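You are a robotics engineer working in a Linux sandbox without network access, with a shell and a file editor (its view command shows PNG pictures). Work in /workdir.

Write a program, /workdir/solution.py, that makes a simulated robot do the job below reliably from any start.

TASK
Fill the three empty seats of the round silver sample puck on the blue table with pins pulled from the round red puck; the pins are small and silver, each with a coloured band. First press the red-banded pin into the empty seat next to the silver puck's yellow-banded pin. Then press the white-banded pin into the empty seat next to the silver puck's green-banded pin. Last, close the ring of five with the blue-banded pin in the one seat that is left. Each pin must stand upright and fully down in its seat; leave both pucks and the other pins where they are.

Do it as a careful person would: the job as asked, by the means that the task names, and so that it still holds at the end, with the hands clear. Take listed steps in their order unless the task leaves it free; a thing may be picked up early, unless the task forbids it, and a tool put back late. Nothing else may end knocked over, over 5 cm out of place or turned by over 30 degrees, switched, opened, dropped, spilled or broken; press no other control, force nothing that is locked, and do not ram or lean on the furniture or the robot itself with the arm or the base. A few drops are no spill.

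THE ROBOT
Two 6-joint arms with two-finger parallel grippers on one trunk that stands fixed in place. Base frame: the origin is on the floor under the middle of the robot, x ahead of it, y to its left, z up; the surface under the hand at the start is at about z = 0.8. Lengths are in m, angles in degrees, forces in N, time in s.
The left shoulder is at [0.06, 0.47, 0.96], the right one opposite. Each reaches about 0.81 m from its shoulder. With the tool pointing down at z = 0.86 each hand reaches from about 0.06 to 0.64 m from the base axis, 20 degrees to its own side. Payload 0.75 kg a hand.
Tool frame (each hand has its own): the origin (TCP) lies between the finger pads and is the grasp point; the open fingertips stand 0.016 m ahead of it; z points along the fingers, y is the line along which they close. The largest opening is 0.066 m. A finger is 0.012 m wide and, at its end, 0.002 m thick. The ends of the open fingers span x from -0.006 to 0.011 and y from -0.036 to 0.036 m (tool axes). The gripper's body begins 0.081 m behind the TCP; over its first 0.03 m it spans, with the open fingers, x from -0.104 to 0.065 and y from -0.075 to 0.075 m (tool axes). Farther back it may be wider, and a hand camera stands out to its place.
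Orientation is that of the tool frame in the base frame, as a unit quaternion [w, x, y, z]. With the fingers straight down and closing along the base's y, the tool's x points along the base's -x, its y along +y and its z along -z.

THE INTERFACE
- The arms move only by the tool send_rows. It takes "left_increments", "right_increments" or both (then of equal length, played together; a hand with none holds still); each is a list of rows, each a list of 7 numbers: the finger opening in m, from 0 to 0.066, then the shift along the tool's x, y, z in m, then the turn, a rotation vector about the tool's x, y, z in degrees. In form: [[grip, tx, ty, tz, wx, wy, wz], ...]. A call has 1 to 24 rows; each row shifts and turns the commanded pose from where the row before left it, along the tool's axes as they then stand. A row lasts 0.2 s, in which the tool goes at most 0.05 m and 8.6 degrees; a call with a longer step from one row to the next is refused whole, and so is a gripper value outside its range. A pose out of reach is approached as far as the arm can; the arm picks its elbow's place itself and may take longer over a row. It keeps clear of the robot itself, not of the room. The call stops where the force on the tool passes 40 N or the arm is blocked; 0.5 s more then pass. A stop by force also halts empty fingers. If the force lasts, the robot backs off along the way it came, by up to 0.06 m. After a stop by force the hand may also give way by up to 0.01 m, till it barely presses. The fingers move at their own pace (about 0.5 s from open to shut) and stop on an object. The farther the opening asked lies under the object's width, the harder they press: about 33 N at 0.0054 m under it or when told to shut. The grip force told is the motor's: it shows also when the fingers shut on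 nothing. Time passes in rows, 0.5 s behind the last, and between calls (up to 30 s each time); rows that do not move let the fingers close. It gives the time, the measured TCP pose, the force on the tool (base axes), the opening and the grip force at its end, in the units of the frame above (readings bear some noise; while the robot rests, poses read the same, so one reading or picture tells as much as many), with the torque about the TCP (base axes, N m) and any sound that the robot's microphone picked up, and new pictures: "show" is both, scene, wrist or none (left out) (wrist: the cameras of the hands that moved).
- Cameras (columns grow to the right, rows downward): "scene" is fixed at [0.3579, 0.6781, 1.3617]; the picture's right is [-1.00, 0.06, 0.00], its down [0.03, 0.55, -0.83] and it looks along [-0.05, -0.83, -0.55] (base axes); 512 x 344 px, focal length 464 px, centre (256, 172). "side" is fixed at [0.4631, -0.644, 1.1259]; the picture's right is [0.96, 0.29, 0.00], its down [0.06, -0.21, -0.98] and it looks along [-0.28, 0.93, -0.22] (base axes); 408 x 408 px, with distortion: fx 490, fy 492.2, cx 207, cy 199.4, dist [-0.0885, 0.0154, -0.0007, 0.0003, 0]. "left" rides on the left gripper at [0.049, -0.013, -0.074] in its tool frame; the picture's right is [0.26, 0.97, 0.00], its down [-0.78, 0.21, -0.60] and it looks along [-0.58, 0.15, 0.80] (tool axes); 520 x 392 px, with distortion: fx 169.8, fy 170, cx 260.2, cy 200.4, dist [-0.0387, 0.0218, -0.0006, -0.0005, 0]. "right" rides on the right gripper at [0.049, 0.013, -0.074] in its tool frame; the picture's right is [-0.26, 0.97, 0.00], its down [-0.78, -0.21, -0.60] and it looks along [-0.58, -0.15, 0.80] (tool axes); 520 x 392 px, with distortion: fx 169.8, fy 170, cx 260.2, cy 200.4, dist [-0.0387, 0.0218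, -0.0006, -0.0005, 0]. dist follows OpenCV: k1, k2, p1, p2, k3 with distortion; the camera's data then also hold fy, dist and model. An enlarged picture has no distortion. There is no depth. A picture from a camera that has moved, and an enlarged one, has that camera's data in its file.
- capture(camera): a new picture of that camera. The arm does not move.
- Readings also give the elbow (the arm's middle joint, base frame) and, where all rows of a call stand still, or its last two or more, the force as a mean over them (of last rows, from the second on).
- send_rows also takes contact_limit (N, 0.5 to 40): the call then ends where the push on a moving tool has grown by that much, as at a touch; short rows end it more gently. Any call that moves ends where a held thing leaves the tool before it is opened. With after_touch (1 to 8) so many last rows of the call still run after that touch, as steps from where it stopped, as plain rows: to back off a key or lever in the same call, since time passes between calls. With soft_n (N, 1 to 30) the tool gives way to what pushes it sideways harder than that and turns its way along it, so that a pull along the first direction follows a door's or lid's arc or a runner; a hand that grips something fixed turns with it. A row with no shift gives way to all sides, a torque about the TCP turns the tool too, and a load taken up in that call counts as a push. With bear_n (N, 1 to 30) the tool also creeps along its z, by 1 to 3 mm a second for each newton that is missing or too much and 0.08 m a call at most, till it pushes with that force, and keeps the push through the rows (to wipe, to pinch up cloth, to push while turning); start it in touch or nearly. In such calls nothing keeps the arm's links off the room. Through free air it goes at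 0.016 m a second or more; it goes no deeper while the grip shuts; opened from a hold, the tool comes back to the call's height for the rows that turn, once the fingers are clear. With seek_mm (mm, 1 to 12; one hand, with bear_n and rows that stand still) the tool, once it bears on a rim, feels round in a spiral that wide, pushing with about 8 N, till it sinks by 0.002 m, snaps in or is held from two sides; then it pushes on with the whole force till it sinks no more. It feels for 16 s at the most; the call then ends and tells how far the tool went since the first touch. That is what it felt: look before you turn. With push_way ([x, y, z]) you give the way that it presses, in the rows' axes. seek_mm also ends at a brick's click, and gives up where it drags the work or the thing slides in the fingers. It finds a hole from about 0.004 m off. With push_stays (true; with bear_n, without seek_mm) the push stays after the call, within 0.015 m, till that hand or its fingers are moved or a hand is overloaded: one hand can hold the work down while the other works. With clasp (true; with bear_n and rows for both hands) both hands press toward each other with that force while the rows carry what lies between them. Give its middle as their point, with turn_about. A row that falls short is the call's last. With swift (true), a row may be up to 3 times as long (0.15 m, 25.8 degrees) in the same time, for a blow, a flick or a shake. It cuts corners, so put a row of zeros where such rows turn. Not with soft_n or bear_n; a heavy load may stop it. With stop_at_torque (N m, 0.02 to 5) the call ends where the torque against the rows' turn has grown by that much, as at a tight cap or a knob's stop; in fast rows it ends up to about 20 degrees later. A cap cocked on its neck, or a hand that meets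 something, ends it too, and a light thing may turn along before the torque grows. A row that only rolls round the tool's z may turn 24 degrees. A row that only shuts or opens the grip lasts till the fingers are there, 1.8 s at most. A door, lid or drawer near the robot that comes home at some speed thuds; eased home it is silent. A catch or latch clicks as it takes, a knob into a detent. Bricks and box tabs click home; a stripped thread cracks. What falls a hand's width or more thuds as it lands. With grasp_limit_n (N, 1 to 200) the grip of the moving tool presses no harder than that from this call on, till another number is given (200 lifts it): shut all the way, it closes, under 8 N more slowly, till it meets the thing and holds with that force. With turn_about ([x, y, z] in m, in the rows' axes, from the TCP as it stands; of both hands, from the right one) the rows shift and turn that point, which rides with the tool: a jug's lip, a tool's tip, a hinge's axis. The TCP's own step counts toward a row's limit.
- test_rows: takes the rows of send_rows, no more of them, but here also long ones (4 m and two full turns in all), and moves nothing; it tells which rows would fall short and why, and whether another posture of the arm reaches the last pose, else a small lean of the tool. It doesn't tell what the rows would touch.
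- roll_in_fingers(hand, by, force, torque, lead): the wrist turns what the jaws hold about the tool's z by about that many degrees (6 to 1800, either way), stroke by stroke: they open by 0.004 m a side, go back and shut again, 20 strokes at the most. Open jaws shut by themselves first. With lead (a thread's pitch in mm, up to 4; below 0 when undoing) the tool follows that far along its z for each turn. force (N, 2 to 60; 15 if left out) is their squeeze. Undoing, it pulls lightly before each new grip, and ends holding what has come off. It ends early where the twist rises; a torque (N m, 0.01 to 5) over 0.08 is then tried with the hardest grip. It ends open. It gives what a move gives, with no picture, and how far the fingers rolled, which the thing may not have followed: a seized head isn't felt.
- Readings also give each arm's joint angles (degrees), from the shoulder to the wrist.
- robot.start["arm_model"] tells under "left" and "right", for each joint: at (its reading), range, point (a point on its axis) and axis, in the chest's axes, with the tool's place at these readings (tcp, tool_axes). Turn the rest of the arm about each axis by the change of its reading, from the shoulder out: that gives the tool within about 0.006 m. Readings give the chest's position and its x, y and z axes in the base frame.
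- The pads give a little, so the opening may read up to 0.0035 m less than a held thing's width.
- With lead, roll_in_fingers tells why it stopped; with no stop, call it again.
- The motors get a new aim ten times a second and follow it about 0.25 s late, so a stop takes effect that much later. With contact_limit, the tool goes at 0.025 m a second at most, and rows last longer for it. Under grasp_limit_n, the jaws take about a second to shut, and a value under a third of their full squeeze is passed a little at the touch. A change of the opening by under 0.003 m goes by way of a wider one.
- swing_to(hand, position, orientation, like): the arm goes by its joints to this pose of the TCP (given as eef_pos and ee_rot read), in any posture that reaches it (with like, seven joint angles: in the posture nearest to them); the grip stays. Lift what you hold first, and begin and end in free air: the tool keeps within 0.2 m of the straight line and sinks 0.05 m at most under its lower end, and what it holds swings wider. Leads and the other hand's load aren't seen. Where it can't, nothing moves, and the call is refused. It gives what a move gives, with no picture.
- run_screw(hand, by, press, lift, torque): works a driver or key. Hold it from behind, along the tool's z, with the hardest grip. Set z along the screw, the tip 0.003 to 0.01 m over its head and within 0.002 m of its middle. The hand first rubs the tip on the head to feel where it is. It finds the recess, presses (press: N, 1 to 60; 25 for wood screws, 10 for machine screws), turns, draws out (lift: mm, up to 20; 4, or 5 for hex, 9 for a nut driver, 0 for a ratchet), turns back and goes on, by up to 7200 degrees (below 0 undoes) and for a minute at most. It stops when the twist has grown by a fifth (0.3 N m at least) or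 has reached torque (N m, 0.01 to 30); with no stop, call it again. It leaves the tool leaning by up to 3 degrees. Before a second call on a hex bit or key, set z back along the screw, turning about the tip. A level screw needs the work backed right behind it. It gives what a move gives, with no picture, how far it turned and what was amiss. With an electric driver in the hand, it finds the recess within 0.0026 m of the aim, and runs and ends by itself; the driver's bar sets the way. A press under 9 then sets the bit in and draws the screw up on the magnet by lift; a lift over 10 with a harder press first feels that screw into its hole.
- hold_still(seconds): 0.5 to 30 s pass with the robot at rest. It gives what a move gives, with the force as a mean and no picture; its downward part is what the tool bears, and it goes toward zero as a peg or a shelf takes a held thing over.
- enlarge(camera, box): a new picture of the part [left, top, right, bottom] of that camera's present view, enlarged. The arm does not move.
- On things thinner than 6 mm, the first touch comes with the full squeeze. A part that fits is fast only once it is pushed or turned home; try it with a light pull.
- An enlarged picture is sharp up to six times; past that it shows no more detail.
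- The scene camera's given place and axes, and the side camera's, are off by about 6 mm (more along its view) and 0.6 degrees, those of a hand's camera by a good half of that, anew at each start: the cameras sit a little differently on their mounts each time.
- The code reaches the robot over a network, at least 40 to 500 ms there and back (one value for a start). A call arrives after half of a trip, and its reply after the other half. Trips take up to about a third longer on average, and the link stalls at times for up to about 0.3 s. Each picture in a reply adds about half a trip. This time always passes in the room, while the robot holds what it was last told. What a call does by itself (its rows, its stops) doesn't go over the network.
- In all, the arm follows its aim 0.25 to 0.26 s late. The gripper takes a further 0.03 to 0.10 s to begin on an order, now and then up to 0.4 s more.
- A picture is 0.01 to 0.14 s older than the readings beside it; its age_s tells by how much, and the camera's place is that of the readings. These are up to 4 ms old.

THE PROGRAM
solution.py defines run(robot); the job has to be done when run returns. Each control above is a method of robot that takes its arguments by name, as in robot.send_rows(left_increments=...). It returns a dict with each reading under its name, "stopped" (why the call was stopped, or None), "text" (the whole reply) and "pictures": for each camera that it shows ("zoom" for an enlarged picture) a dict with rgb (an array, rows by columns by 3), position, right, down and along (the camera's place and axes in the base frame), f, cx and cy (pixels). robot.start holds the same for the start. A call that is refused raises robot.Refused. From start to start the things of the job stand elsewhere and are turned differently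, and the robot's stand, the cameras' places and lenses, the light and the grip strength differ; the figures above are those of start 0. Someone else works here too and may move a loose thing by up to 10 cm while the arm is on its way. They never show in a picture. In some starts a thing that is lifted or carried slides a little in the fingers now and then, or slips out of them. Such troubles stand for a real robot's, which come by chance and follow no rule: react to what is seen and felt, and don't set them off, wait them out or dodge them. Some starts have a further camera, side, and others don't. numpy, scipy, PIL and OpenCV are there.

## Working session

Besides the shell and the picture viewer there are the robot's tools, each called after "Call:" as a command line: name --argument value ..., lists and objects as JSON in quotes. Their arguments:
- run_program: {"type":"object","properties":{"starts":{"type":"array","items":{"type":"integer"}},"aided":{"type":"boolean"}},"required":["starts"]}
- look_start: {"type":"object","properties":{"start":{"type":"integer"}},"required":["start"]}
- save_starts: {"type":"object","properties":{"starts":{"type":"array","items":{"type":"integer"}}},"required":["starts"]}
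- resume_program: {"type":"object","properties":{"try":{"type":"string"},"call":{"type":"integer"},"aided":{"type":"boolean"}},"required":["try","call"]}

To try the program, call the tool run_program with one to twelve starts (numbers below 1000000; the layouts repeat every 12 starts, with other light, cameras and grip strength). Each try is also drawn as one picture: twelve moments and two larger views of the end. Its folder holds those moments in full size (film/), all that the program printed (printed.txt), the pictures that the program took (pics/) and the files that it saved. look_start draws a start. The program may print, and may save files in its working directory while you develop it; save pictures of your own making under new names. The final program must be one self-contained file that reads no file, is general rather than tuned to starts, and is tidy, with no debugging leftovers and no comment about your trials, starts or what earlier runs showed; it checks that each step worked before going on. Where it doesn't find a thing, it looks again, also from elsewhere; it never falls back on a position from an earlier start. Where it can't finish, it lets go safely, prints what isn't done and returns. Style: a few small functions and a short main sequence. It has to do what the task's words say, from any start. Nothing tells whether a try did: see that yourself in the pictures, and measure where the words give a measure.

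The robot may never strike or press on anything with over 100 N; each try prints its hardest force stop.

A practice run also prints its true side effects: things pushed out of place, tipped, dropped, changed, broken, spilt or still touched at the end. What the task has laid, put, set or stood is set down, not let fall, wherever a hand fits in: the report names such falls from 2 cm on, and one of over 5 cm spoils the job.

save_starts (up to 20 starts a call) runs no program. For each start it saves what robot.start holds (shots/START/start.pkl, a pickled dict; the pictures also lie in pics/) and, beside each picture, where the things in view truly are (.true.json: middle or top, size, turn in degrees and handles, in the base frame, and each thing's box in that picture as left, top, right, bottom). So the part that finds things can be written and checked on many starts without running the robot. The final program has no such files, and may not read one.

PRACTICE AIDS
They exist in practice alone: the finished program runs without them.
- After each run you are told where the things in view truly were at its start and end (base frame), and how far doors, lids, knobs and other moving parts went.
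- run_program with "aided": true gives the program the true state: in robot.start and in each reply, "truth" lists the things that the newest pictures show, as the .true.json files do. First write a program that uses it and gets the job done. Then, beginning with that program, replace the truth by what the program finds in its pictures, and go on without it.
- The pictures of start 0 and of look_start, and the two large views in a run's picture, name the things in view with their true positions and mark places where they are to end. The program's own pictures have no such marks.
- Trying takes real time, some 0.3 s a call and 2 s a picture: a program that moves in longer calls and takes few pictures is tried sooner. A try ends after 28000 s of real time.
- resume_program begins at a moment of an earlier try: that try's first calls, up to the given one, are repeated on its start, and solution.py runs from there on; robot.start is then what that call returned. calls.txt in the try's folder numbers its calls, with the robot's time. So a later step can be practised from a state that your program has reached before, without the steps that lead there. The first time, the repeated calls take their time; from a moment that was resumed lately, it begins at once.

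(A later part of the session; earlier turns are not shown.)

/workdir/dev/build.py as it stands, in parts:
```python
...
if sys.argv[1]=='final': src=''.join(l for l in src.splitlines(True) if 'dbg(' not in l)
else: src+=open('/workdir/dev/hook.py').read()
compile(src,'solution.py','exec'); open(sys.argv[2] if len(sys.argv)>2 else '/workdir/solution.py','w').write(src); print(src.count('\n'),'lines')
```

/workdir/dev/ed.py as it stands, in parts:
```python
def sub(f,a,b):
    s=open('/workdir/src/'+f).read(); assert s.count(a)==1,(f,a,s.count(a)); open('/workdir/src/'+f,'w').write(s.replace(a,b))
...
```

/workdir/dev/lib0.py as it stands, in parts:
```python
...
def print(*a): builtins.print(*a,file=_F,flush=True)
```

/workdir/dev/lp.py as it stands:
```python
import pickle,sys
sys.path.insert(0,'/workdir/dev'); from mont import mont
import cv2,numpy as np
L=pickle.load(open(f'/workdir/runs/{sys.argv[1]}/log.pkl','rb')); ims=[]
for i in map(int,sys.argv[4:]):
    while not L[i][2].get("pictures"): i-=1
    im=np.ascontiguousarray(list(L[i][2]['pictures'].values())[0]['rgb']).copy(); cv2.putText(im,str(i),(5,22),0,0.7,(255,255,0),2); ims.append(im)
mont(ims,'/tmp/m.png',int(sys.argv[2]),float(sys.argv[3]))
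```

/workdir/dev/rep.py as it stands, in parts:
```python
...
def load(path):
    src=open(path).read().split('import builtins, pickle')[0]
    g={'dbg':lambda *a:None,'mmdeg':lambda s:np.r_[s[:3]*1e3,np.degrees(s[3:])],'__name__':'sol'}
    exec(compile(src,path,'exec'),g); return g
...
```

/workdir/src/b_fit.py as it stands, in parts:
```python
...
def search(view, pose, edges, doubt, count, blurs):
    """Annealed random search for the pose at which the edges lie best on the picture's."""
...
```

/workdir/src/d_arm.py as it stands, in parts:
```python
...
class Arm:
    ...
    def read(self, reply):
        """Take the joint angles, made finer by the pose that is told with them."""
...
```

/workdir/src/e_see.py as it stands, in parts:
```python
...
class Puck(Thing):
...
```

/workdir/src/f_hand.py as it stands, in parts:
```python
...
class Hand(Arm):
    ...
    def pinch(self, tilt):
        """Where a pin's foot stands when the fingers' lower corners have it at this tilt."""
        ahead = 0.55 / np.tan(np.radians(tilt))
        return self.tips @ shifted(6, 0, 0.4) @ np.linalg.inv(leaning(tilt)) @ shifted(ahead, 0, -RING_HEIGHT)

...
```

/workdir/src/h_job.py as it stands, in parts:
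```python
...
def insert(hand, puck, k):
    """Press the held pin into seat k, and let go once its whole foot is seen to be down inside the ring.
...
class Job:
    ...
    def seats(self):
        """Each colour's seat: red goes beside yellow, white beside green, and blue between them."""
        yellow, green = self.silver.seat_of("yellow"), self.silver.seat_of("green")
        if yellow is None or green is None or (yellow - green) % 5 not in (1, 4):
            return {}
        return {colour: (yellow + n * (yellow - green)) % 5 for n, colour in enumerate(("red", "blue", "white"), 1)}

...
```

Call:
run_program --starts '[24,26,28,30,32,34]' --aided true

```text
start 24: the program ran to its end; ended at 341 s after 147 calls; force stops 0; side effects: none; picture: runs/033_start24/film.png
truly, at the start (base frame, m): red sample pin middle [0.37, -0.071, 0.831], turned -90.0 degrees; seat of the silver sample puck top [0.456, 0.213, 0.822], turned -90.0 degrees; white sample pin middle [0.35, -0.057, 0.831], turned -90.0 degrees; seat of the silver sample puck top [0.424, 0.189, 0.822], turned -90.0 degrees; blue sample pin middle [0.39, -0.057, 0.831], turned -90.0 degrees; seat of the silver sample puck top [0.432, 0.213, 0.822], turned -90.0 degrees; yellow sample pin middle [0.358, -0.033, 0.831], turned -90.0 degrees; green sample pin middle [0.382, -0.033, 0.831], turned -90.0 degrees; red sample puck middle [0.37, -0.05, 0.812], turned -90.0 degrees; green sample pin middle [0.444, 0.175, 0.831], turned -90.0 degrees; yellow sample pin middle [0.464, 0.189, 0.831], turned -90.0 degrees; silver sample puck middle [0.444, 0.196, 0.812], turned -90.0 degrees
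truly, at the end (base frame, m): red sample pin middle [0.456, 0.213, 0.831], turned -73.0 degrees; seat of the silver sample puck top [0.456, 0.213, 0.822], turned -90.0 degrees; white sample pin middle [0.424, 0.189, 0.831], turned -59.0 degrees; seat of the silver sample puck top [0.424, 0.189, 0.822], turned -90.0 degrees; blue sample pin middle [0.432, 0.213, 0.831], turned -65.0 degrees; seat of the silver sample puck top [0.432, 0.213, 0.822], turned -90.0 degrees; silver sample puck middle [0.444, 0.196, 0.812], turned -90.0 degrees; green sample pin middle [0.444, 0.175, 0.831], turned -90.0 degrees; yellow sample pin middle [0.464, 0.189, 0.831], turned -90.0 degrees; x-ray lamp middle [0.613, -0.5, 0.885], turned -90.0 degrees; right shutter lamp middle [0.599, -0.576, 0.885], turned -90.0 degrees; left shutter lamp middle [0.652, -0.423, 0.885], turned -90.0 degrees
truly, parts that move: cream cable tag turns from -70 (shut) to 70 (open) degrees: -0 at the start, -0 to -0 on the way, -0 at the end; table top drawer slides from 0 (shut) to 340 (open) mm: 0 at the start, 0 to 0 on the way, 0 at the end; x-ray start button slides from 0 (shut) to 3 (open) mm: -0 at the start, -0 to -0 on the way, -0 at the end; x-ray off button slides from 0 (shut) to 3 (open) mm: -0 at the start, -0 to -0 on the way, -0 at the end; left shutter button slides from 0 (shut) to 3 (open) mm: -0 at the start, -0 to -0 on the way, -0 at the end; right shutter button slides from 0 (shut) to 3 (open) mm: -0 at the start, -0 to -0 on the way, -0 at the end; scan button slides from 0 (shut) to 3 (open) mm: -0 at the start, -0 to -0 on the way, -0 at the end

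start 26: the program ran to its end; ended at 898 s after 319 calls; force stops 0; side effects: puck a pin white was not pressed home; picture: runs/033_start26/film.png
truly, at the start (base frame, m): red sample pin middle [0.385, -0.163, 0.831], turned -90.0 degrees; seat of the silver sample puck top [0.401, 0.146, 0.822], turned -127.0 degrees; white sample pin middle [0.365, -0.148, 0.831], turned -90.0 degrees; seat of the silver sample puck top [0.361, 0.147, 0.822], turned -127.0 degrees; blue sample pin middle [0.405, -0.148, 0.831], turned -90.0 degrees; seat of the silver sample puck top [0.381, 0.161, 0.822], turned -127.0 degrees; yellow sample pin middle [0.373, -0.125, 0.831], turned -90.0 degrees; green sample pin middle [0.397, -0.125, 0.831], turned -90.0 degrees; red sample puck middle [0.385, -0.142, 0.812], turned -90.0 degrees; green sample pin middle [0.368, 0.123, 0.831], turned -127.0 degrees; yellow sample pin middle [0.393, 0.123, 0.831], turned -127.0 degrees; silver sample puck middle [0.381, 0.14, 0.812], turned -127.0 degrees; tool head middle [0.605, -0.254, 0.825], turned 147.0 degrees; scan button middle [0.738, -0.15, 0.863], slid to -0.0 (shut 0.0, open 0.003); right shutter button middle [0.738, -0.06, 0.863], slid to -0.0 (shut 0.0, open 0.003); x-ray off button middle [0.738, 0.12, 0.863], slid to -0.0 (shut 0.0, open 0.003)
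truly, at the end (base frame, m): red sample pin middle [0.401, 0.145, 0.831], turned -98.0 degrees; seat of the silver sample puck top [0.401, 0.145, 0.822], turned -127.0 degrees; white sample pin middle [0.32, 0.097, 0.805], turned -39.0 degrees; seat of the silver sample puck top [0.361, 0.146, 0.822], turned -127.0 degrees; blue sample pin middle [0.407, -0.149, 0.831], turned -89.0 degrees; seat of the silver sample puck top [0.381, 0.16, 0.822], turned -127.0 degrees; x-ray lamp middle [0.564, -0.55, 0.885], turned -90.0 degrees; left shutter lamp middle [0.602, -0.473, 0.885], turned -90.0 degrees; yellow sample pin middle [0.374, -0.126, 0.831], turned -89.0 degrees; red sample puck middle [0.387, -0.143, 0.812], turned -89.0 degrees; green sample pin middle [0.368, 0.123, 0.831], turned -127.0 degrees; silver sample puck middle [0.381, 0.139, 0.812], turned -127.0 degrees; green sample pin middle [0.399, -0.126, 0.831], turned -89.0 degrees; yellow sample pin middle [0.392, 0.122, 0.831], turned -127.0 degrees; left mirror knob middle [0.69, -0.487, 1.039], turned to 0.0 degrees (shut -150.0, open 150.0)
truly, parts that move: scan button slides from 0 (shut) to 3 (open) mm: -0 at the start, -0 to -0 on the way, -0 at the end; right shutter button slides from 0 (shut) to 3 (open) mm: -0 at the start, -0 to -0 on the way, -0 at the end; x-ray off button slides from 0 (shut) to 3 (open) mm: -0 at the start, -0 to -0 on the way, -0 at the end; left shutter button slides from 0 (shut) to 3 (open) mm: -0 at the start, -0 to -0 on the way, -0 at the end; x-ray start button slides from 0 (shut) to 3 (open) mm: -0 at the start, -0 to -0 on the way, -0 at the end; table top drawer slides from 0 (shut) to 340 (open) mm: 0 at the start, 0 to 0 on the way, 0 at the end;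 left mirror knob turns from -150 (shut) to 150 (open) degrees: 0 at the start, 0 to 0 on the way, 0 at the end
Looking again: the fingers do not get down beside the pin.
Looking again: the pin is not in the fingers.
Not done, as the white-banded pin is not found standing. Pins not seen seated: white, blue.

start 28: the program ran to its end; ended at 570 s after 239 calls; force stops 0; side effects: none; picture: runs/033_start28/film.png
truly, at the start (base frame, m): red sample pin middle [0.435, 0.046, 0.831], turned -90.0 degrees; seat of the silver sample puck top [0.4, 0.173, 0.822], turned 26.0 degrees; white sample pin middle [0.415, 0.061, 0.831], turned -90.0 degrees; seat of the silver sample puck top [0.435, 0.154, 0.822], turned 26.0 degrees; blue sample pin middle [0.455, 0.061, 0.831], turned -90.0 degrees; seat of the silver sample puck top [0.411, 0.151, 0.822], turned 26.0 degrees; yellow sample pin middle [0.423, 0.084, 0.831], turned -90.0 degrees; red sample puck middle [0.435, 0.067, 0.812], turned -90.0 degrees; green sample pin middle [0.447, 0.084, 0.831], turned -90.0 degrees; yellow sample pin middle [0.418, 0.19, 0.831], turned 26.0 degrees; green sample pin middle [0.44, 0.178, 0.831], turned 26.0 degrees; silver sample puck middle [0.421, 0.169, 0.812], turned 26.0 degrees; tool head middle [0.655, -0.254, 0.825], turned 147.0 degrees
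truly, at the end (base frame, m): red sample pin middle [0.4, 0.171, 0.831], turned -85.0 degrees; seat of the silver sample puck top [0.399, 0.171, 0.822], turned 23.0 degrees; white sample pin middle [0.433, 0.151, 0.831], turned -79.0 degrees; seat of the silver sample puck top [0.433, 0.15, 0.822], turned 23.0 degrees; blue sample pin middle [0.409, 0.148, 0.831], turned -78.0 degrees; seat of the silver sample puck top [0.409, 0.148, 0.822], turned 23.0 degrees; yellow sample pin middle [0.418, 0.187, 0.831], turned 23.0 degrees; green sample pin middle [0.439, 0.174, 0.831], turned 23.0 degrees; silver sample puck middle [0.419, 0.166, 0.812], turned 23.0 degrees; x-ray lamp middle [0.614, -0.55, 0.885], turned -90.0 degrees; left shutter lamp middle [0.652, -0.473, 0.885], turned -90.0 degrees; right shutter lamp middle [0.599, -0.626, 0.885], turned -90.0 degrees; yellow sample pin middle [0.422, 0.085, 0.831], turned -86.0 degrees
truly, parts that move: table top drawer slides from 0 (shut) to 340 (open) mm: 0 at the start, 0 to 0 on the way, 0 at the end; x-ray start button slides from 0 (shut) to 3 (open) mm: -0 at the start, -0 to -0 on the way, -0 at the end; x-ray off button slides from 0 (shut) to 3 (open) mm: -0 at the start, -0 to -0 on the way, -0 at the end; left shutter button slides from 0 (shut) to 3 (open) mm: -0 at the start, -0 to -0 on the way, -0 at the end; right shutter button slides from 0 (shut) to 3 (open) mm: -0 at the start, -0 to -0 on the way, -0 at the end

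start 30: the program ran to its end; ended at 880 s after 369 calls; force stops 0; side effects: none; picture: runs/033_start30/film.png
truly, at the start (base frame, m): red sample pin middle [0.385, -0.207, 0.831], turned -90.0 degrees; seat of the silver sample puck top [0.415, -0.028, 0.822], turned 81.0 degrees; white sample pin middle [0.365, -0.193, 0.831], turned -90.0 degrees; seat of the silver sample puck top [0.451, -0.01, 0.822], turned 81.0 degrees; blue sample pin middle [0.405, -0.193, 0.831], turned -90.0 degrees; seat of the silver sample puck top [0.44, -0.032, 0.822], turned 81.0 degrees; yellow sample pin middle [0.411, -0.004, 0.831], turned 81.0 degrees; green sample pin middle [0.433, 0.008, 0.831], turned 81.0 degrees; silver sample puck middle [0.43, -0.013, 0.812], turned 81.0 degrees; yellow sample pin middle [0.373, -0.169, 0.831], turned -90.0 degrees; green sample pin middle [0.397, -0.169, 0.831], turned -90.0 degrees; red sample puck middle [0.385, -0.186, 0.812], turned -90.0 degrees; left shutter button middle [0.738, -0.02, 0.863], slid to -0.0 (shut 0.0, open 0.003); x-ray off button middle [0.738, 0.07, 0.863], slid to -0.0 (shut 0.0, open 0.003); tool head middle [0.605, -0.304, 0.825], turned 147.0 degrees; right shutter button middle [0.738, -0.11, 0.863], slid to -0.0 (shut 0.0, open 0.003)
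truly, at the end (base frame, m): red sample pin middle [0.413, -0.029, 0.831], turned -67.0 degrees; seat of the silver sample puck top [0.412, -0.029, 0.822], turned 82.0 degrees; white sample pin middle [0.448, -0.01, 0.831], turned -84.0 degrees; seat of the silver sample puck top [0.448, -0.01, 0.822], turned 82.0 degrees; blue sample pin middle [0.437, -0.032, 0.831], turned -93.0 degrees; seat of the silver sample puck top [0.437, -0.032, 0.822], turned 82.0 degrees; yellow sample pin middle [0.372, -0.17, 0.831], turned -91.0 degrees; red sample puck middle [0.384, -0.187, 0.812], turned -91.0 degrees; green sample pin middle [0.396, -0.17, 0.831], turned -91.0 degrees; left shutter lamp middle [0.602, -0.523, 0.885], turned -90.0 degrees; right shutter lamp middle [0.548, -0.676, 0.885], turned -90.0 degrees; left mirror knob middle [0.69, -0.538, 1.039], turned to 0.0 degrees (shut -150.0, open 150.0); tool head middle [0.605, -0.304, 0.825], turned 147.0 degrees
truly, parts that move: left shutter button slides from 0 (shut) to 3 (open) mm: -0 at the start, -0 to -0 on the way, -0 at the end; x-ray off button slides from 0 (shut) to 3 (open) mm: -0 at the start, -0 to -0 on the way, -0 at the end; right shutter button slides from 0 (shut) to 3 (open) mm: -0 at the start, -0 to -0 on the way, -0 at the end; scan button slides from 0 (shut) to 3 (open) mm: -0 at the start, -0 to -0 on the way, -0 at the end; voltage dial turns from 0 (shut) to 270 (open) degrees: 270 at the start, 270 to 270 on the way, 270 at the end; left mirror knob turns from -150 (shut) to 150 (open) degrees: 0 at the start, 0 to 0 on the way, 0 at the end

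start 32: the program ran to its end; ended at 645 s after 247 calls; force stops 0; side effects: none; picture: runs/033_start32/film.png
truly, at the start (base frame, m): red sample pin middle [0.485, -0.165, 0.831], turned -90.0 degrees; seat of the silver sample puck top [0.5, 0.045, 0.822], turned 66.0 degrees; white sample pin middle [0.465, -0.15, 0.831], turned -90.0 degrees; seat of the silver sample puck top [0.539, 0.054, 0.822], turned 66.0 degrees; blue sample pin middle [0.505, -0.15, 0.831], turned -90.0 degrees; seat of the silver sample puck top [0.523, 0.035, 0.822], turned 66.0 degrees; yellow sample pin middle [0.502, 0.07, 0.831], turned 66.0 degrees; green sample pin middle [0.526, 0.075, 0.831], turned 66.0 degrees; silver sample puck middle [0.518, 0.056, 0.812], turned 66.0 degrees; yellow sample pin middle [0.473, -0.127, 0.831], turned -90.0 degrees; red sample puck middle [0.485, -0.144, 0.812], turned -90.0 degrees; green sample pin middle [0.497, -0.127, 0.831], turned -90.0 degrees; left shutter lamp middle [0.702, -0.423, 0.885], turned -90.0 degrees; spray bottle trigger middle [0.497, 0.154, 0.661], turned to -0.0 degrees (shut 0.0, open 20.0); x-ray lamp middle [0.664, -0.5, 0.885], turned -90.0 degrees; tool head middle [0.705, -0.204, 0.825], turned 147.0 degrees
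truly, at the end (base frame, m): red sample pin middle [0.501, 0.044, 0.831], turned -104.0 degrees; seat of the silver sample puck top [0.501, 0.043, 0.822], turned 68.0 degrees; white sample pin middle [0.54, 0.053, 0.831], turned -45.0 degrees; seat of the silver sample puck top [0.54, 0.053, 0.822], turned 68.0 degrees; blue sample pin middle [0.524, 0.034, 0.831], turned -56.0 degrees; seat of the silver sample puck top [0.524, 0.034, 0.822], turned 68.0 degrees; yellow sample pin middle [0.472, -0.129, 0.831], turned -89.0 degrees; x-ray lamp middle [0.664, -0.5, 0.885], turned -90.0 degrees; red sample puck middle [0.485, -0.146, 0.812], turned -89.0 degrees; right shutter lamp middle [0.649, -0.576, 0.885], turned -90.0 degrees; green sample pin middle [0.497, -0.129, 0.831], turned -89.0 degrees
truly, parts that move: spray bottle trigger turns from 0 (shut) to 20 (open) degrees: -0 at the start, -0 to -0 on the way, -0 at the end; left mirror knob turns from -150 (shut) to 150 (open) degrees: 0 at the start, 0 to 0 on the way, 0 at the end; right shutter button slides from 0 (shut) to 3 (open) mm: -0 at the start, -0 to -0 on the way, -0 at the end; scan button slides from 0 (shut) to 3 (open) mm: -0 at the start, -0 to -0 on the way, -0 at the end; left shutter button slides from 0 (shut) to 3 (open) mm: -0 at the start, -0 to -0 on the way, -0 at the end

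start 34: the program ran to its end; ended at 505 s after 195 calls; force stops 0; side effects: none; picture: runs/033_start34/film.png
truly, at the start (base frame, m): red sample pin middle [0.457, -0.121, 0.831], turned -90.0 degrees; seat of the silver sample puck top [0.397, 0.057, 0.822], turned 126.0 degrees; white sample pin middle [0.437, -0.107, 0.831], turned -90.0 degrees; seat of the silver sample puck top [0.409, 0.095, 0.822], turned 126.0 degrees; blue sample pin middle [0.477, -0.107, 0.831], turned -90.0 degrees; seat of the silver sample puck top [0.417, 0.071, 0.822], turned 126.0 degrees; cream cable tag middle [0.368, -0.804, 0.834], turned to -0.0 degrees (shut -70.0, open 70.0); yellow cable tag middle [0.381, -0.798, 0.825], turned to 0.0 degrees (shut -70.0, open 70.0); ring lid middle [0.379, -0.968, 1.005], turned -90.0 degrees; round disc middle [0.379, -0.968, 1.023], turned -90.0 degrees; yellow sample pin middle [0.377, 0.071, 0.831], turned 126.0 degrees; green sample pin middle [0.385, 0.095, 0.831], turned 126.0 degrees; spot lamp lead middle [0.549, -0.741, 0.883]; right shutter lamp middle [0.549, -0.626, 0.885], turned -90.0 degrees; silver sample puck middle [0.397, 0.078, 0.812], turned 126.0 degrees; small spot lamp middle [0.598, -0.766, 0.943], turned -90.0 degrees
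truly, at the end (base frame, m): red sample pin middle [0.397, 0.056, 0.831], turned -73.0 degrees; seat of the silver sample puck top [0.397, 0.056, 0.822], turned 126.0 degrees; white sample pin middle [0.409, 0.094, 0.831], turned -50.0 degrees; seat of the silver sample puck top [0.41, 0.094, 0.822], turned 126.0 degrees; blue sample pin middle [0.416, 0.071, 0.831], turned -72.0 degrees; seat of the silver sample puck top [0.417, 0.071, 0.822], turned 126.0 degrees; x-ray lamp middle [0.563, -0.55, 0.885], turned -90.0 degrees; left shutter lamp middle [0.602, -0.473, 0.885], turned -90.0 degrees; right shutter lamp middle [0.549, -0.626, 0.885], turned -90.0 degrees; left mirror knob middle [0.69, -0.488, 1.039], turned to 0.0 degrees (shut -150.0, open 150.0); green sample pin middle [0.385, 0.095, 0.831], turned 126.0 degrees; yellow sample pin middle [0.377, 0.071, 0.831], turned 126.0 degrees
truly, parts that move: cream cable tag turns from -70 (shut) to 70 (open) degrees: -0 at the start, -0 to -0 on the way, -0 at the end; yellow cable tag turns from -70 (shut) to 70 (open) degrees: 0 at the start, 0 to 0 on the way, 0 at the end; right mirror knob turns from -150 (shut) to 150 (open) degrees: 40 at the start, 40 to 40 on the way, 40 at the end; right shutter button slides from 0 (shut) to 3 (open) mm: -0 at the start, -0 to -0 on the way, -0 at the end; left shutter button slides from 0 (shut) to 3 (open) mm: -0 at the start, -0 to -0 on the way, -0 at the end; scan button slides from 0 (shut) to 3 (open) mm: -0 at the start, -0 to -0 on the way, -0 at the end; x-ray off button slides from 0 (shut) to 3 (open) mm: -0 at the start, -0 to -0 on the way, -0 at the end; x-ray start button slides from 0 (shut) to 3 (open) mm: -0 at the start, -0 to -0 on the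 way, -0 at the end
```

```bash
cd /workdir; python3 dev/judge.py 033; for s in 24 26 28 30 32 34; do echo "--- $s"; grep -E "from silver|pressed|!!|Trouble|Lost|NOT|stray|DROP|LEAN" -A0 --no-group-separator runs/033_start$s/out.txt | cut -c1-110; grep -A8 LEAN runs/033_start$s/out.txt | grep "pin q" | cut -c1-130; done
```

```text
033_start24 OK   drift 3mm/3 0mm/0 calls 148 picks 3 press 0 stray 0 anch 3 slid 0 unexp 0 notfound 0 stops 0 | minq pin 0.40 puck 0.54
033_start26 FAIL[True, np.False_, np.False_] drift 2mm/1 1mm/0 calls 320 picks 5 press 3 stray 0 anch 6 slid 2 unexp 12 notfound 0 stops 1 | minq pin 0.00 puck 0.50 Lost the fingers do not get down beside the pin Lost the pin is not in the fingers Trouble the white-banded pin is not found standing
033_start28 OK   drift 2mm/4 4mm/3 calls 240 picks 5 press 2 stray 0 anch 5 slid 0 unexp 6 notfound 0 stops 1 | minq pin 0.41 puck 0.49
033_start30 OK   drift 1mm/1 3mm/1 calls 370 picks 7 press 7 stray 0 anch 10 slid 1 unexp 15 notfound 0 stops 0 | minq pin 0.32 puck 0.55
033_start32 OK   drift 2mm/1 1mm/2 calls 248 picks 5 press 2 stray 0 anch 5 slid 0 unexp 6 notfound 1 stops 0 | minq pin 0.46 puck 0.16
033_start34 OK   drift 5mm/2 1mm/0 calls 196 picks 4 press 1 stray 0 anch 4 slid 0 unexp 4 notfound 0 stops 0 | minq pin 0.47 puck 0.57
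--- 24
 51 DROPPED [2.17 0.35 3.5 ] [([0.456, 0.213, 0.831], 0)]
100 DROPPED [1.9  1.11 3.5 ] [([0.424, 0.189, 0.831], 0)]
141 DROPPED [-1.24  1.82  3.5 ] [([0.432, 0.213, 0.831], 2)]
--- 26
 59 DROPPED [-2.55 -1.16  3.5 ] [([0.402, 0.147, 0.832], 16)]
 69 == red right tilt 45 from silver puck [20.51 -0.28  0.14] loose
107 Lost the fingers do not get down beside the pin
117 == red right tilt 42 from silver puck [20.54 -0.25  0.15] loose
129   LEAN [17.2  -6.25]
156   pressed [0.17 0.22 1.75] rim 0.02 2.77
168   pressed [-0.86  0.67  3.59] rim 1.77 4.71
174   pressed [-0.18 -0.12  1.35] rim -0.52 2.52
219 DROPPED [ 4.98 -9.81  3.5 ] [([0.368, 0.138, 0.834], 0)]
229 == white right tilt 39 from silver puck [-12.32   2.16   3.01] loose
243   LEAN [ 0.35 -0.27]
261    !! send_rows stopped in row 8 (right hand): the held thing left the tool; the commanded pose is now the
262 Lost the pin is not in the fingers
317 Trouble the white-banded pin is not found standing
133     pin q 0.54 0.54  [ 0.82  0.35 -0.37 -2.93 -3.66] corner at [0.44 0.17 1.77] lean 13.9 gap 0.0092
135     pin q 0.52 0.52  [ 0.   -0.03 -0.01  0.01 -0.16] corner at [0.44 0.19 1.78] lean 13.7 gap 0.0092
247     pin q 0.51 0.51  [-0.43 -0.89  0.28  0.44 -1.99] corner at [ 0.91 -0.1   2.93] lean 2.0 gap 0.0091
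249     pin q 0.54 0.55  [-0.01 -0.05  0.02 -0.26  0.18] corner at [ 0.91 -0.06  2.91] lean 1.8 gap 0.0091
--- 28
 47 DROPPED [ 1.34 -2.91  3.5 ] [([0.404, 0.17, 0.834], 0)]
 57 == red left tilt 21 from silver puck [-14.94   7.73   2.93] loose
 67   LEAN [0.14 0.75]
 68    !! send_rows stopped in row 4 (left hand): the held thing left the tool; the commanded pose is now the 
 92   pressed [0.92 0.37 0.52] rim 0.06 0.27
139 DROPPED [-11.     0.07   3.5 ] [([0.424, 0.147, 0.834], 0)]
149 == white left tilt 21 from silver puck [ -4.89 -20.74   2.98] loose
159   LEAN [-0.16  0.01]
184   pressed [-0.26  0.11 -0.39] rim -0.82 -0.65
233 DROPPED [-2.62  0.99  3.5 ] [([0.409, 0.148, 0.831], 2)]
 71     pin q 0.56 0.56  [-0.07  0.24  0.12 -0.49  0.08] corner at [-1.8  -0.21  2.55] lean 0.9 gap 0.009
 73     pin q 0.54 0.55  [ 0.02  0.03  0.01 -0.21 -0.14] corner at [-1.82 -0.25  2.54] lean 1.1 gap 0.009
163     pin q 0.50 0.50  [ 0.1  -0.26 -0.49  0.03  1.23] corner at [-1.31 -0.26  3.43] lean 0.1 gap 0.0093
165     pin q 0.52 0.54  [-0.02 -0.05  0.   -0.43 -0.04] corner at [-1.28 -0.23  3.42] lean 0.5 gap 0.0093
--- 30
 51 DROPPED [-1.33  1.75  3.5 ] [([0.416, -0.029, 0.833], 24)]
 61 == red right tilt 24 from silver puck [-17.03 -11.7   -0.04] loose
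 73   LEAN [ -1.64 -19.57]
 98   pressed [1.25 0.72 1.57] rim -1.01 3.45
104   pressed [ 1.27 -0.02  1.34] rim -1.22 3.20
110   pressed [ 1.95 -0.2   1.26] rim -1.27 3.10
153 DROPPED [-1.92 -2.56  3.5 ] [([0.449, -0.012, 0.831], 2)]
200 DROPPED [10.12  4.32  3.5 ] [([0.451, -0.025, 0.833], 21)]
210 == blue right tilt 24 from silver puck [ 18.72 -14.06   0.08] loose
220   LEAN [17.79 -7.5 ]
245   pressed [ 0.01 -0.38 -0.04] rim -2.17 1.39
257 == red right tilt 24 from silver puck [-17.12 -12.66   0.15] loose
267   LEAN [ 12.25 -10.14]
308   pressed [ 2.56 -0.3   4.43] rim 3.83 4.32
314   pressed [ 0.43 -0.21  0.6 ] rim 0.13 0.38
326 == blue right tilt 21 from silver puck [  7.15 -19.3   -0.01] 
361   pressed [ 1.14  0.36 -0.17] rim -0.67 -0.38
 77     pin q 0.45 0.45  [-0.9   1.17  1.24 18.78  0.32] corner at [-1.03 -0.3   0.19] lean 18.8 gap 0.0116
 79     pin q 0.51 0.51 SLID [ 0.15  0.04 -0.55  2.51  4.34] corner at [-1.23 -0.31  0.66] lean 21.2 gap 0.0116
224     pin q 0.34 0.34  [ 5.88  0.83 -2.11  1.99 -2.1 ] corner at [-5.7   0.92  4.47] lean 15.5 gap 0.0093
226     pin q 0.32 0.40  [-0.01 -0.04 -0.02 -0.04  0.  ] corner at [-5.69  0.96  4.49] lean 15.5 gap 0.0093
271     pin q 0.59 0.59  [  1.88   0.27  -0.79   2.4  -12.64] corner at [-1.68 -0.09  2.61] lean 2.8 gap 0.0095
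273     pin q 0.51 0.51  [ 0.03  0.02 -0.01  0.14 -0.01] corner at [-1.71 -0.11  2.62] lean 3.0 gap 0.0095
--- 32
 47 DROPPED [-2.36  1.51  3.5 ] [([0.5, 0.044, 0.833], 18)]
 57 == red right tilt 36 from silver puck [-17.   -12.1    0.11] loose
 67   LEAN [ -5.68 -17.22]
 92   pressed [0.54 0.37 0.03] rim -0.36 -0.28
135 DROPPED [ 3.11 -0.75  3.5 ] [([0.538, 0.054, 0.832], 15)]
144   NOT FOUND silver puck
149 == white right tilt 45 from silver puck [21.1   0.11 -0.04] loose
161   LEAN [-8.34 12.5 ]
186   pressed [ 0.88 -0.22  0.45] rim -0.52 0.73
241 DROPPED [-1.24 -1.82  3.5 ] [([0.524, 0.034, 0.831], 0)]
 71     pin q 0.50 0.50  [-1.72 -0.93 -1.61  0.87  5.59] corner at [-0.21 -0.2   2.81] lean 1.4 gap 0.0092
 73     pin q 0.54 0.54  [ 0.01 -0.08 -0.02 -0.06  0.19] corner at [-0.23 -0.13  2.83] lean 1.2 gap 0.0092
165     pin q 0.47 0.47  [-0.34 -0.14 -0.91  0.86  2.6 ] corner at [-1.05 -0.17  2.41] lean 6.5 gap 0.0092
167     pin q 0.48 0.48  [ 0.01 -0.    0.01  0.49 -0.1 ] corner at [-1.06 -0.15  2.41] lean 6.6 gap 0.0092
--- 34
 54 DROPPED [-1.34 -2.46  3.5 ] [([0.397, 0.057, 0.831], 1)]
 95 DROPPED [-1.94  1.05  3.5 ] [([0.409, 0.095, 0.831], 2)]
140 DROPPED [-5.47 -0.56  3.5 ] [([0.412, 0.073, 0.834], 0)]
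150 == blue right tilt 27 from silver puck [16.19  0.69  2.97] loose
160   LEAN [-0.02 -0.46]
187   pressed [-0.41  0.51 -0.2 ] rim -0.75 -0.36
164     pin q 0.50 0.50  [-0.39 -0.72  0.06 -0.33 -1.16] corner at [-1.1  -0.05  3.2 ] lean 2.2 gap 0.0092
166     pin q 0.51 0.51  [ 0.   -0.07  0.   -0.06 -0.09] corner at [-1.1   0.02  3.2 ] lean 2.3 gap 0.0092
```

```bash
cd /workdir; awk '$1>=243 && $1<=262' runs/033_start26/out.txt | grep -v "dq\|  fit\|pin \[" | cut -c1-170; grep -n SLID runs/033_start26/out.txt | cut -c1-150; python3 - <<'E'
import pickle
L=pickle.load(open('/workdir/runs/033_start26/log.pkl','rb'))
for i in range(254,263):
    n,kw,r=L[i]; print(i,n,r.get('time'),r.get('right_finger_gap'),r.get('right_grasp_force'),r.get('right_eef_pos'),r.get('right_force'),[(t['centre'],t['tilt']) for t in r.get('truth') or [] if t['name']=='white sample pin'])
E
python3 dev/lp.py 033_start26 3 1 247 249 254 257 259 260
```

```text
243   lower at [ 1.03 -1.02  0.28] miss 1.41 dipped
243   LEAN [ 0.35 -0.27]
247     pin q 0.51 0.51  [-0.43 -0.89  0.28  0.44 -1.99] corner at [ 0.91 -0.1   2.93] lean 2.0 gap 0.0091
247     anchor 0.27
249     pin q 0.54 0.55  [-0.01 -0.05  0.02 -0.26  0.18] corner at [ 0.91 -0.06  2.91] lean 1.8 gap 0.0091
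249   facing cost 0.0 clr 9.0 el 59 w 39 sw 0
252     colour silver puck 1.09 1.06
254     pin q 0.58 0.57  [-0.03 -0.04 -0.05 -0.01 -0.05] corner at [ 0.94 -0.02  2.96] lean 1.8 gap 0.0091
254   survey silver puck {'red': 0, 'yellow': 4, 'green': 3} rim 0.1 [379.8  124.94 816.17] lean 2.4 ok
254   facing cost 1.5 clr 2.6 el 52 w 41 sw -20
257     pin q 0.55 0.56  [-0.03 -0.   -0.03 -0.14  0.38] corner at [ 0.94 -0.02  3.  ] lean 1.4 gap 0.0091
257   coarse [-1.66  0.49 31.3  -0.25  0.55  0.8 ]
260     pin q 0.53 0.53  [0.01 0.03 0.   0.02 0.09] corner at [ 0.93 -0.05  3.  ] lean 1.3 gap 0.0091
260   coarse [-0.36  0.1  25.06 -0.08  0.08  0.14]
260   aim [-0.45  0.  ]
260   lower at [ 0.09  0.1  25.06] miss 3.08 
261    !! send_rows stopped in row 8 (right hand): the held thing left the tool; the commanded pose is now the measured one ['time: 691.2', "right joints allow a turn abo
262 Lost the pin is not in the fingers
262   facing cost 0.0 clr 9.0 el 56 w 44 sw 0
55: 32     pin q 0.63 0.63 SLID [ 1.42 -0.6  -0.72 -1.27 -0.76] corner at [0.94 0.06 3.22] lean 1.3 gap 0.009
391:204     pin q 0.57 0.57 SLID [-0.07  0.03 -1.24  0.25 -0.31] corner at [0.18 0.05 4.28] lean 2.2 gap 0.0091
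254 enlarge None None None None None [([0.372, 0.124, 0.885], 1)]
255 send_rows 678.3 0.0091 32.7 [0.3642, 0.1358, 0.872] [6.8, 15.6, -0.6] [([0.359, 0.145, 0.862], 0)]
256 enlarge None None None None None [([0.359, 0.145, 0.862], 0)]
257 enlarge None None None None None [([0.359, 0.145, 0.862], 0)]
258 send_rows 684.5 0.0091 33.2 [0.3655, 0.1364, 0.8653] [-6.5, -15.1, -3.3] [([0.36, 0.146, 0.856], 0)]
259 enlarge None None None None None [([0.36, 0.146, 0.856], 0)]
260 enlarge None None None None None [([0.36, 0.146, 0.856], 0)]
261 send_rows 691.2 0.0001 0.0 [0.3657, 0.1362, 0.8511] [5.7, 14.2, 0.4] [([0.32, 0.097, 0.805], 99)]
262 send_rows 693.7 0.0158 0.0 [0.3655, 0.1362, 0.8503] [-0.1, 1.2, 0.3] [([0.32, 0.097, 0.805], 99)]
```

View /tmp/m.png

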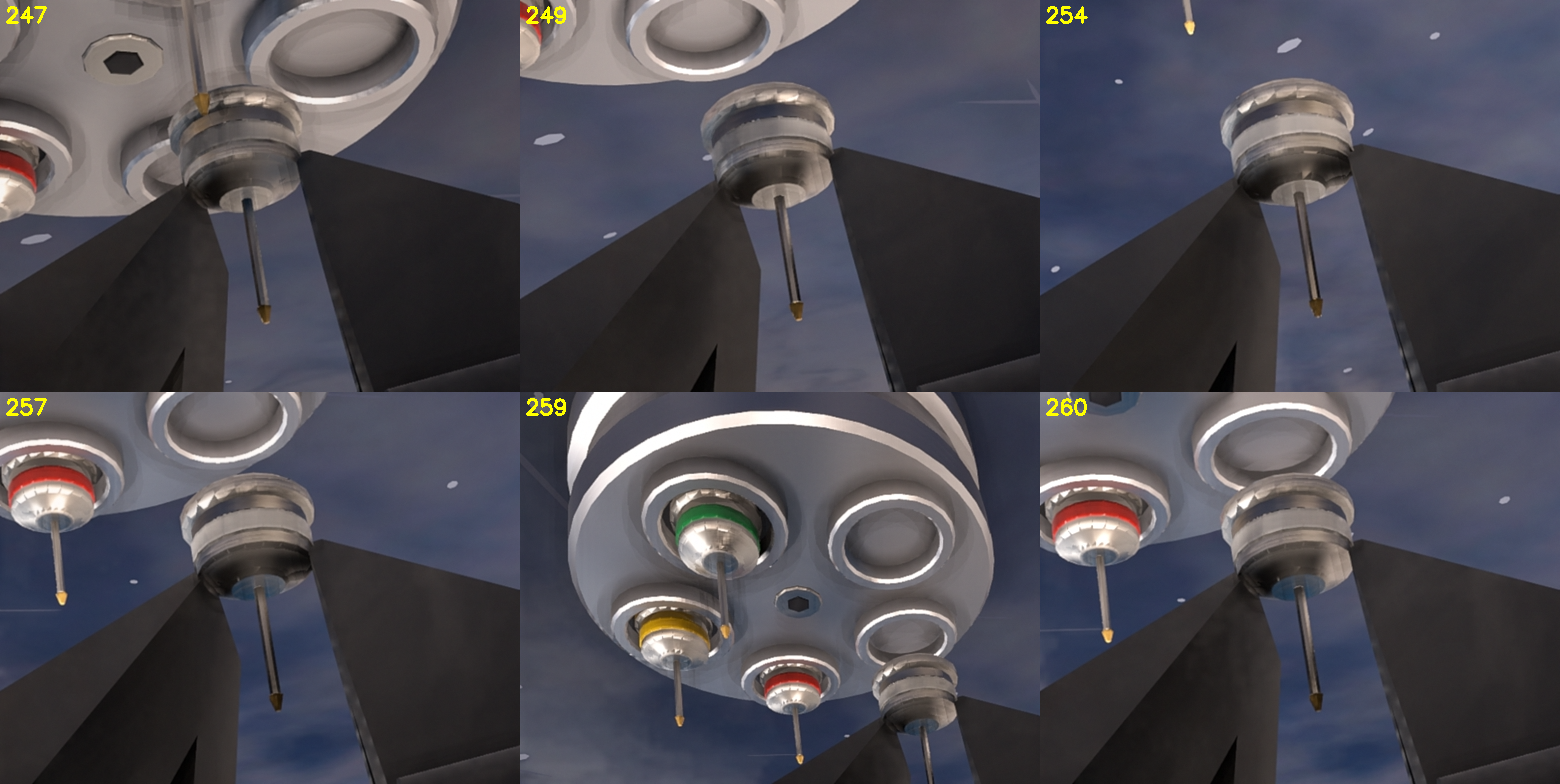

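```bash
cd /workdir; cat > dev/slides.py <<'E'
import glob,re,numpy as np
np.set_printoptions(precision=1,suppress=True)
num=lambda s:np.array(s.split(),float)
carries=[]
for run in sorted(glob.glob('runs/02[0-9]_*')+glob.glob('runs/030_*')+glob.glob('runs/03[3-9]_*')+glob.glob('runs/04*')):
    try: lines=open(run+'/out.txt').read().split('\n')
    except: continue
    if any('DROP call' in l for l in lines): continue
    cur=None
    for l in lines:
        m=re.search(r'== (\w+) \w+ tilt (\d+)',l)
        if m: cur=dict(run=run[5:],c=m[1],tilt=int(m[2]),obs=[],end='',touched=False); carries.append(cur); continue
        if cur is None: continue
        m=re.search(r'^ *(\d+) +pin q (\S+).*corner at \[(.*?)\] lean (\S+)',l)
        if m and float(m[2])>0.3: cur['obs'].append((int(m[1]),num(m[3]),float(m[4]),cur['touched']))
        if 'dipped' in l and cur['obs']: cur['touched']=True
        if 'not in the fingers' in l and not cur['end']: cur['end']='DROP '+l.split()[0]
n=0
for c in carries:
    o=c['obs']; s=[]
    for a,b in zip(o,o[1:]):
        d=a[1]-b[1]
        if np.hypot(d[0],d[2])>0.7: s.append(f"{b[0]}(+{b[0]-o[0][0]}):{d[[0,2]]}{'T' if b[3] else ''}")
    if o and (s or c['end']): print(c['run'],c['c'],c['tilt'],'first',o[0][1][[0,2]],*s,'last',o[-1][0],o[-1][1][[0,2]],'lean',o[-1][2],c['end'])
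C=np.array([c['obs'][0][1] for c in carries if c['obs']]); print(len(C),C.mean(0),C.std(0))
E
python3 dev/slides.py
```

```text
026_start55 red 33 first [-1.8  1.5] 111(+29):[-0.2 -1.2] last 113 [-1.7  2.7] lean 2.8 
027_start55 red 33 first [-7.3  4.2] last 89 [-7.3  4.2] lean 0.5 DROP 92
027_start61 red 27 first [3.7 5.9] last 68 [3.7 5.9] lean 1.0 DROP 71
027_start61 white 30 first [-0.4  3. ] 157(+3):[-0.3 -1. ] last 157 [-0.  4.] lean 2.6 
027_start61 white 36 first [2.3 5.8] last 191 [2.3 5.8] lean 1.5 DROP 194
027_start61 white 36 first [1.6 5. ] last 246 [1.6 5. ] lean 1.6 DROP 249
027_start61 white 36 first [-1.   3.6] 301(+8):[-0.4 -1. ] last 319 [-0.7  4.7] lean 0.6 
027_start63 red 42 first [-7.5  4.9] last 66 [-7.5  4.9] lean 1.4 DROP 69
027_start63 red 42 first [-1.6  4.5] 116(+11):[-0.9 -0.6] last 135 [-0.5  5.1] lean 1.6 
029_start73 red 42 first [-1.3  3. ] 33(+8):[ 0.4 -1.1] 49(+24):[0.6 0.5]T last 49 [-2.3  3.7] lean 1.7 
029_start73 white 36 first [0.2 2.3] 154(+71):[-0.1 -1.6]T last 154 [0.1 4.2] lean 1.5 DROP 156
029_start74 white 39 first [-0.3  2.5] 77(+8):[-0.5 -1.4] last 93 [0.3 4.6] lean 1.4 
029_start76 white 21 first [-0.1  2.8] 77(+8):[-0.1 -1.1] last 91 [-0.2  3.8] lean 0.7 
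029_start81 white 15 first [-1.9  2.3] 77(+8):[-0.4 -0.6] last 91 [-1.5  3. ] lean 2.5 
029_start83 red 21 first [-0.8  2.5] 33(+8):[ 0.1 -1.4] last 49 [-1.1  4. ] lean 1.0 
030_start84 red 21 first [-1.8  3. ] 33(+8):[ 0.1 -1.1] last 41 [-2.   4.1] lean 1.7 DROP 43
030_start85 red 42 first [-0.5  2.9] 59(+8):[ 0.1 -1.1] last 87 [-0.4  3.5] lean 13.6 
030_start85 white 36 first [-1.7  3.3] 142(+22):[-0.4 -1.1] last 148 [-1.3  4.4] lean 1.0 
030_start85 blue 42 first [0.5 2.8] 188(+16):[-0.2 -1.2] last 214 [0.7 4.2] lean 1.2 
030_start93 red 15 first [-0.6  1.2] 28(+3):[ 0.8 -0.8] last 49 [-1.2  2.2] lean 2.2 
033_start26 red 42 first [2.3 2.5] 32(+7):[ 1.4 -0.7] last 56 [0.9 3.3] lean 0.9 
033_start26 white 39 first [0.1 3. ] 204(+7):[-0.1 -1.2] last 216 [0.2 4.3] lean 1.7 
033_start26 white 39 first [0.9 2.9] last 260 [0.9 3. ] lean 1.3 DROP 262
156 [-0.8 -0.   2.9] [1.3 0.3 0.7]
```

```bash
cd /workdir; cat > /tmp/e7.py <<'E'
import sys; sys.path.insert(0,'/workdir/dev')
from ed import *
sub('f_hand.py','ahead = 0.55 / np.tan(np.radians(tilt))','ahead = 0.5 / np.tan(np.radians(tilt)) - 0.55')
E
python3 /tmp/e7.py; cat dev/build.py; python3 dev/build.py final /tmp/final.py; python3 -m pyflakes /tmp/final.py 2>&1 | head; awk 'length>120' /tmp/final.py; grep -n "strain.last\|dbg" /tmp/final.py; python3 - <<'E'
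import ast,re
s=open('/tmp/final.py').read(); t=ast.parse(s)
names=[n.name for n in ast.walk(t) if isinstance(n,(ast.FunctionDef,ast.ClassDef))]+[x.id for n in ast.walk(t) if isinstance(n,ast.Assign) for tg in n.targets for x in ast.walk(tg) if isinstance(x,ast.Name)]
print([n for n in set(names) if len(re.findall(r'\b'+n+r'\b',s))<2])
print(sorted(((n.end_lineno-n.lineno+1,n.name) for n in ast.walk(t) if isinstance(n,ast.FunctionDef)),reverse=True)[:12])
E
sed -n '/finding the pucks/,/the hand and its camera/p' /tmp/final.py
```

```text
import sys,glob
src=''.join(open(f).read() for f in sorted(glob.glob('/workdir/src/*.py')))
if sys.argv[1]=='final': src=''.join(l for l in src.splitlines(True) if 'dbg(' not in l)
else: src+=open('/workdir/dev/hook.py').read()
compile(src,'solution.py','exec'); open(sys.argv[2] if len(sys.argv)>2 else '/workdir/solution.py','w').write(src); print(src.count('\n'),'lines')
1118 lines
python3.13: No module named pyflakes
['run']
[(22, 'search'), (21, 'see_pin'), (18, 'survey'), (18, 'lower'), (18, 'insert'), (18, 'follow'), (18, 'fill'), (17, 'refine'), (16, 'pick'), (14, 'track'), (14, 'find_stray'), (14, '__init__')]
# ---------------------------------------------------------------- finding the pucks and their pins

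HUES = {"red": (100, 24, 19), "yellow": (140, 110, 28), "green": (28, 68, 35), "blue": (30, 35, 78)}
BANDS = [*HUES, "white"]
RIM = circles([(33.2, -0.4)], spacing=6)
NEEDLE = np.outer([12, 15, 18], UP) * MM


def wall_colour(view, pose, radius, height):
    """The colour of a round thing's wall where it faces the camera."""
    a = np.radians(bearing(carry(np.linalg.inv(pose), view.eye)) + np.linspace(-50, 50, 21))
    return view.colour(carry(pose, np.c_[radius * np.cos(a), radius * np.sin(a), 0 * a + height] * MM))


def band_colour(view, pin):
    return wall_colour(view, pin, 5.3, 4.1)


def likeness(colour):
    """How like each of the bands this colour is."""
    logs = np.log(np.array([colour, *HUES.values()]) + 5.0)
    chroma, *hues = logs - logs.mean(1, keepdims=True)
    along, strength = unit(np.array(hues)) @ chroma, np.linalg.norm(chroma)
    return np.r_[along - np.sqrt(np.maximum(strength ** 2 - along ** 2, 0)), 0.4 - strength]


class Thing:
    """Something that holds or is a pin, with its pose as the working hand sees it.

    `pins` gives the pose on it of each colour's pin; EXTENT is what a picture of it has to show.
    """

    def fit(self, view, prior, doubt, hidden, **effort):
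        def model(pose):
            edges = self.edges(view, pose)
            return edges[sample(hidden, view.project(carry(pose, edges[:, :3]))) < 0.5] if len(edges) else edges

        pose, quality = fit(view, prior, model, doubt, **effort)
        if quality > self.GOOD_FIT:
            self.pose = pose
        return quality > self.GOOD_FIT

    def seat_of(self, colour):
        """The seat that this pin is in or over, if any."""
        near = np.linalg.norm(SEATS - self.pins.get(colour, frame())[:3, 3], axis=1) < 5 * MM
        return near.argmax() if near.any() else None

    def is_seated(self, colour):
        """Whether this pin stands upright and fully down in a seat."""
        return self.seat_of(colour) is not None and flange_heights(self.pins[colour])[1] < 1.6


class Puck(Thing):
    GOOD_FIT = 0.39
    EXTENT = np.vstack([RIM[:, :3], SEATS + 19 * MM * UP])

    def __init__(self, colour):
        self.name, self.is_red = colour + " puck", colour == "red"
        self.pose, self.pins = None, {}

    def edges(self, view, pose):
        return puck_edges(view, pose, self.pins.values())

    def obstacles(self, but=None):
        needles = [carry(self.pose @ pin, NEEDLE) for colour, pin in self.pins.items() if colour != but]
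        return np.reshape(needles, (-1, 3))

    def covers(self, view, points):
        """Which of these points lie under or behind the puck for this camera."""
        eye, points = (carry(np.linalg.inv(self.pose), p) for p in (view.eye, points))
        crossing = points + (eye - points) * points[..., 2:] / (points[..., 2:] - eye[2])
        off = np.minimum(*(np.linalg.norm(p[..., :2], axis=-1) for p in (points, crossing)))
        return (points[..., 2] < -5 * MM) & (off < 34 * MM)

    def has_colour(self, view, pose):
        """Glare can wash out the top, so the near wall is looked at too."""
        top = circles([(10, 0), (31, 0)], spacing=4)[:, :3]
        colours = view.colour(carry(pose, top)), wall_colour(view, pose, 33.5, -3)
        return any(red > 1.5 * green for red, green, _ in colours) == self.is_red

    def spot(self, view):
        """Look all over the table for a disc of the puck's size and colour."""
        grid = np.stack(np.meshgrid(np.arange(0.25, 0.78, 0.003), np.arange(-0.55, 0.55, 0.003), PUCK_TOP), -1)[:, :, 0]
        large = 66 * MM * view.f[0] / np.linalg.norm(grid - view.eye, axis=-1) > 22
        for pose, score in likely_poses(view, frame(position=grid), large, RIM, 0.7, 13):
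            if score > 0.48 and self.has_colour(view, pose):
                self.pose = pose
                return True
        return False

    def find(self, view, hidden):
        """Fit the puck near its rough place, whichever way it is turned."""
        body = circles(PUCK_EDGES[:2] + PUCK_EDGES[4:], spacing=1)
        pose = search(view, self.pose, body, spread(10, 3), 9000, (3, 2.2, 1.6, 1.2, 0.9, 0.6, 0.4))
        rings = np.vstack([circles(RING_EDGES[:2], seat) for seat in SEATS])
        field = view.blurred(3)
        pose = max((pose @ turned(a) for a in range(-36, 36, 2)),
                   key=lambda p: agreement(field, *outline(view, p, rings)))
        return self.has_colour(view, pose) and self.fit(view, pose, spread(4, 3), hidden, **WIDE_SEARCH)

    def pin_fits(self, view):
        """Fit a pin all over the play of each seat, then at the likeliest places beside the plainly seated ones."""
        def fitted(pose):
            return refine(view, pose, pin_edges(view, pose, 3), pose, spread([0.6, 0.6, 0.2], 1.7))

        play = np.vstack([SEATS] + [circles([(0.9, 0)], seat, 0.7)[:, :3] for seat in SEATS])
        fits, grid = [fitted(pose) for pose in self.pose @ frame(position=play)], self.pose @ resting_poses()
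        free = np.all([apart(grid, pose) for pose, quality in fits if quality > 0.5], 0)
        others = likely_poses(view, grid, free, pin_edges(view, self.pose, 3)[::3], 1.5, 1)
        fits += [fitted(pose) for pose, _ in others[:30]]
        return [(np.linalg.inv(self.pose) @ pose, quality) for pose, quality in fits]

    def read_pins(self, view):
        """Of fits that overlap the best counts, and in doubt the lowest."""
        pins = []
        for pin, quality in sorted(self.pin_fits(view), key=lambda f: abs(flange_heights(f[0])) @ [0.035, 0.01] - f[1]):
            if quality > 0.35 and all(apart(pin, other) for other in pins):
                pins.append(pin)
        match = np.reshape([likeness(band_colour(view, self.pose @ pin)) for pin in pins], (-1, 5))
        self.pins = {BANDS[band]: pins[row] for row, band in zip(*linear_sum_assignment(match, maximize=True))}


class Stray(Thing):
    """A pin that stands free on the table."""

    GOOD_FIT = 0.4
    EXTENT = circles([(10, 0), (10, 19)], spacing=8)[:, :3]

    def __init__(self, colour, pose, pucks):
        self.name, self.pose, self.pucks = colour + "-banded pin", pose, pucks
        self.pins = {colour: frame()}

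    def in_sight(self, view, points):
        return ~np.any([puck.covers(view, points) for puck in self.pucks], 0)

    def edges(self, view, pose):
        edges = pin_edges(view, pose)
        shown = self.in_sight(view, carry(pose, edges[:, :3]))
        return edges[shown & (shown.mean() > 0.6)]

    def fit(self, view, prior, doubt, hidden, **_):
        """So small a thing needs a fine search and tells little of its lean, which is that of the table."""
        return super().fit(view, prior, doubt * [1, 1, 1, 0.3, 0.3, 0.3], hidden, count=12000)

    def obstacles(self, _):
        return np.vstack([part for puck in self.pucks for part in (puck.obstacles(), carry(puck.pose, RIM[:, :3]))])

    def candidates(self, view):
        """The poses round the present one at which a pin most likely stands."""
        grid = self.pose @ frame(position=square_grid(70, 1.2))
        allowed = self.in_sight(view, grid[..., :3, 3] + 6 * MM * UP)
        return [pose for pose, _ in likely_poses(view, grid, allowed, pin_edges(view, self.pose)[::4], 1.5, 8)[:5]]

    def stands_at(self, view, pose, hidden):
        found = self.fit(view, pose, spread(4, 3), hidden)
        return found and BANDS[likeness(band_colour(view, self.pose)).argmax()] in self.pins


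# ---------------------------------------------------------------- the hand and its camera
```

```bash
cd /workdir; python3 - <<'E'
import sys; sys.path.insert(0,'/workdir/dev')
from ed import *
sub('e_see.py','''class Puck(Thing):
''','''class Puck(Thing):
    """A puck with five ringed seats. Its origin is the middle of its top face."""

''')
E
python3 dev/build.py dev
```

```text
1163 lines
```

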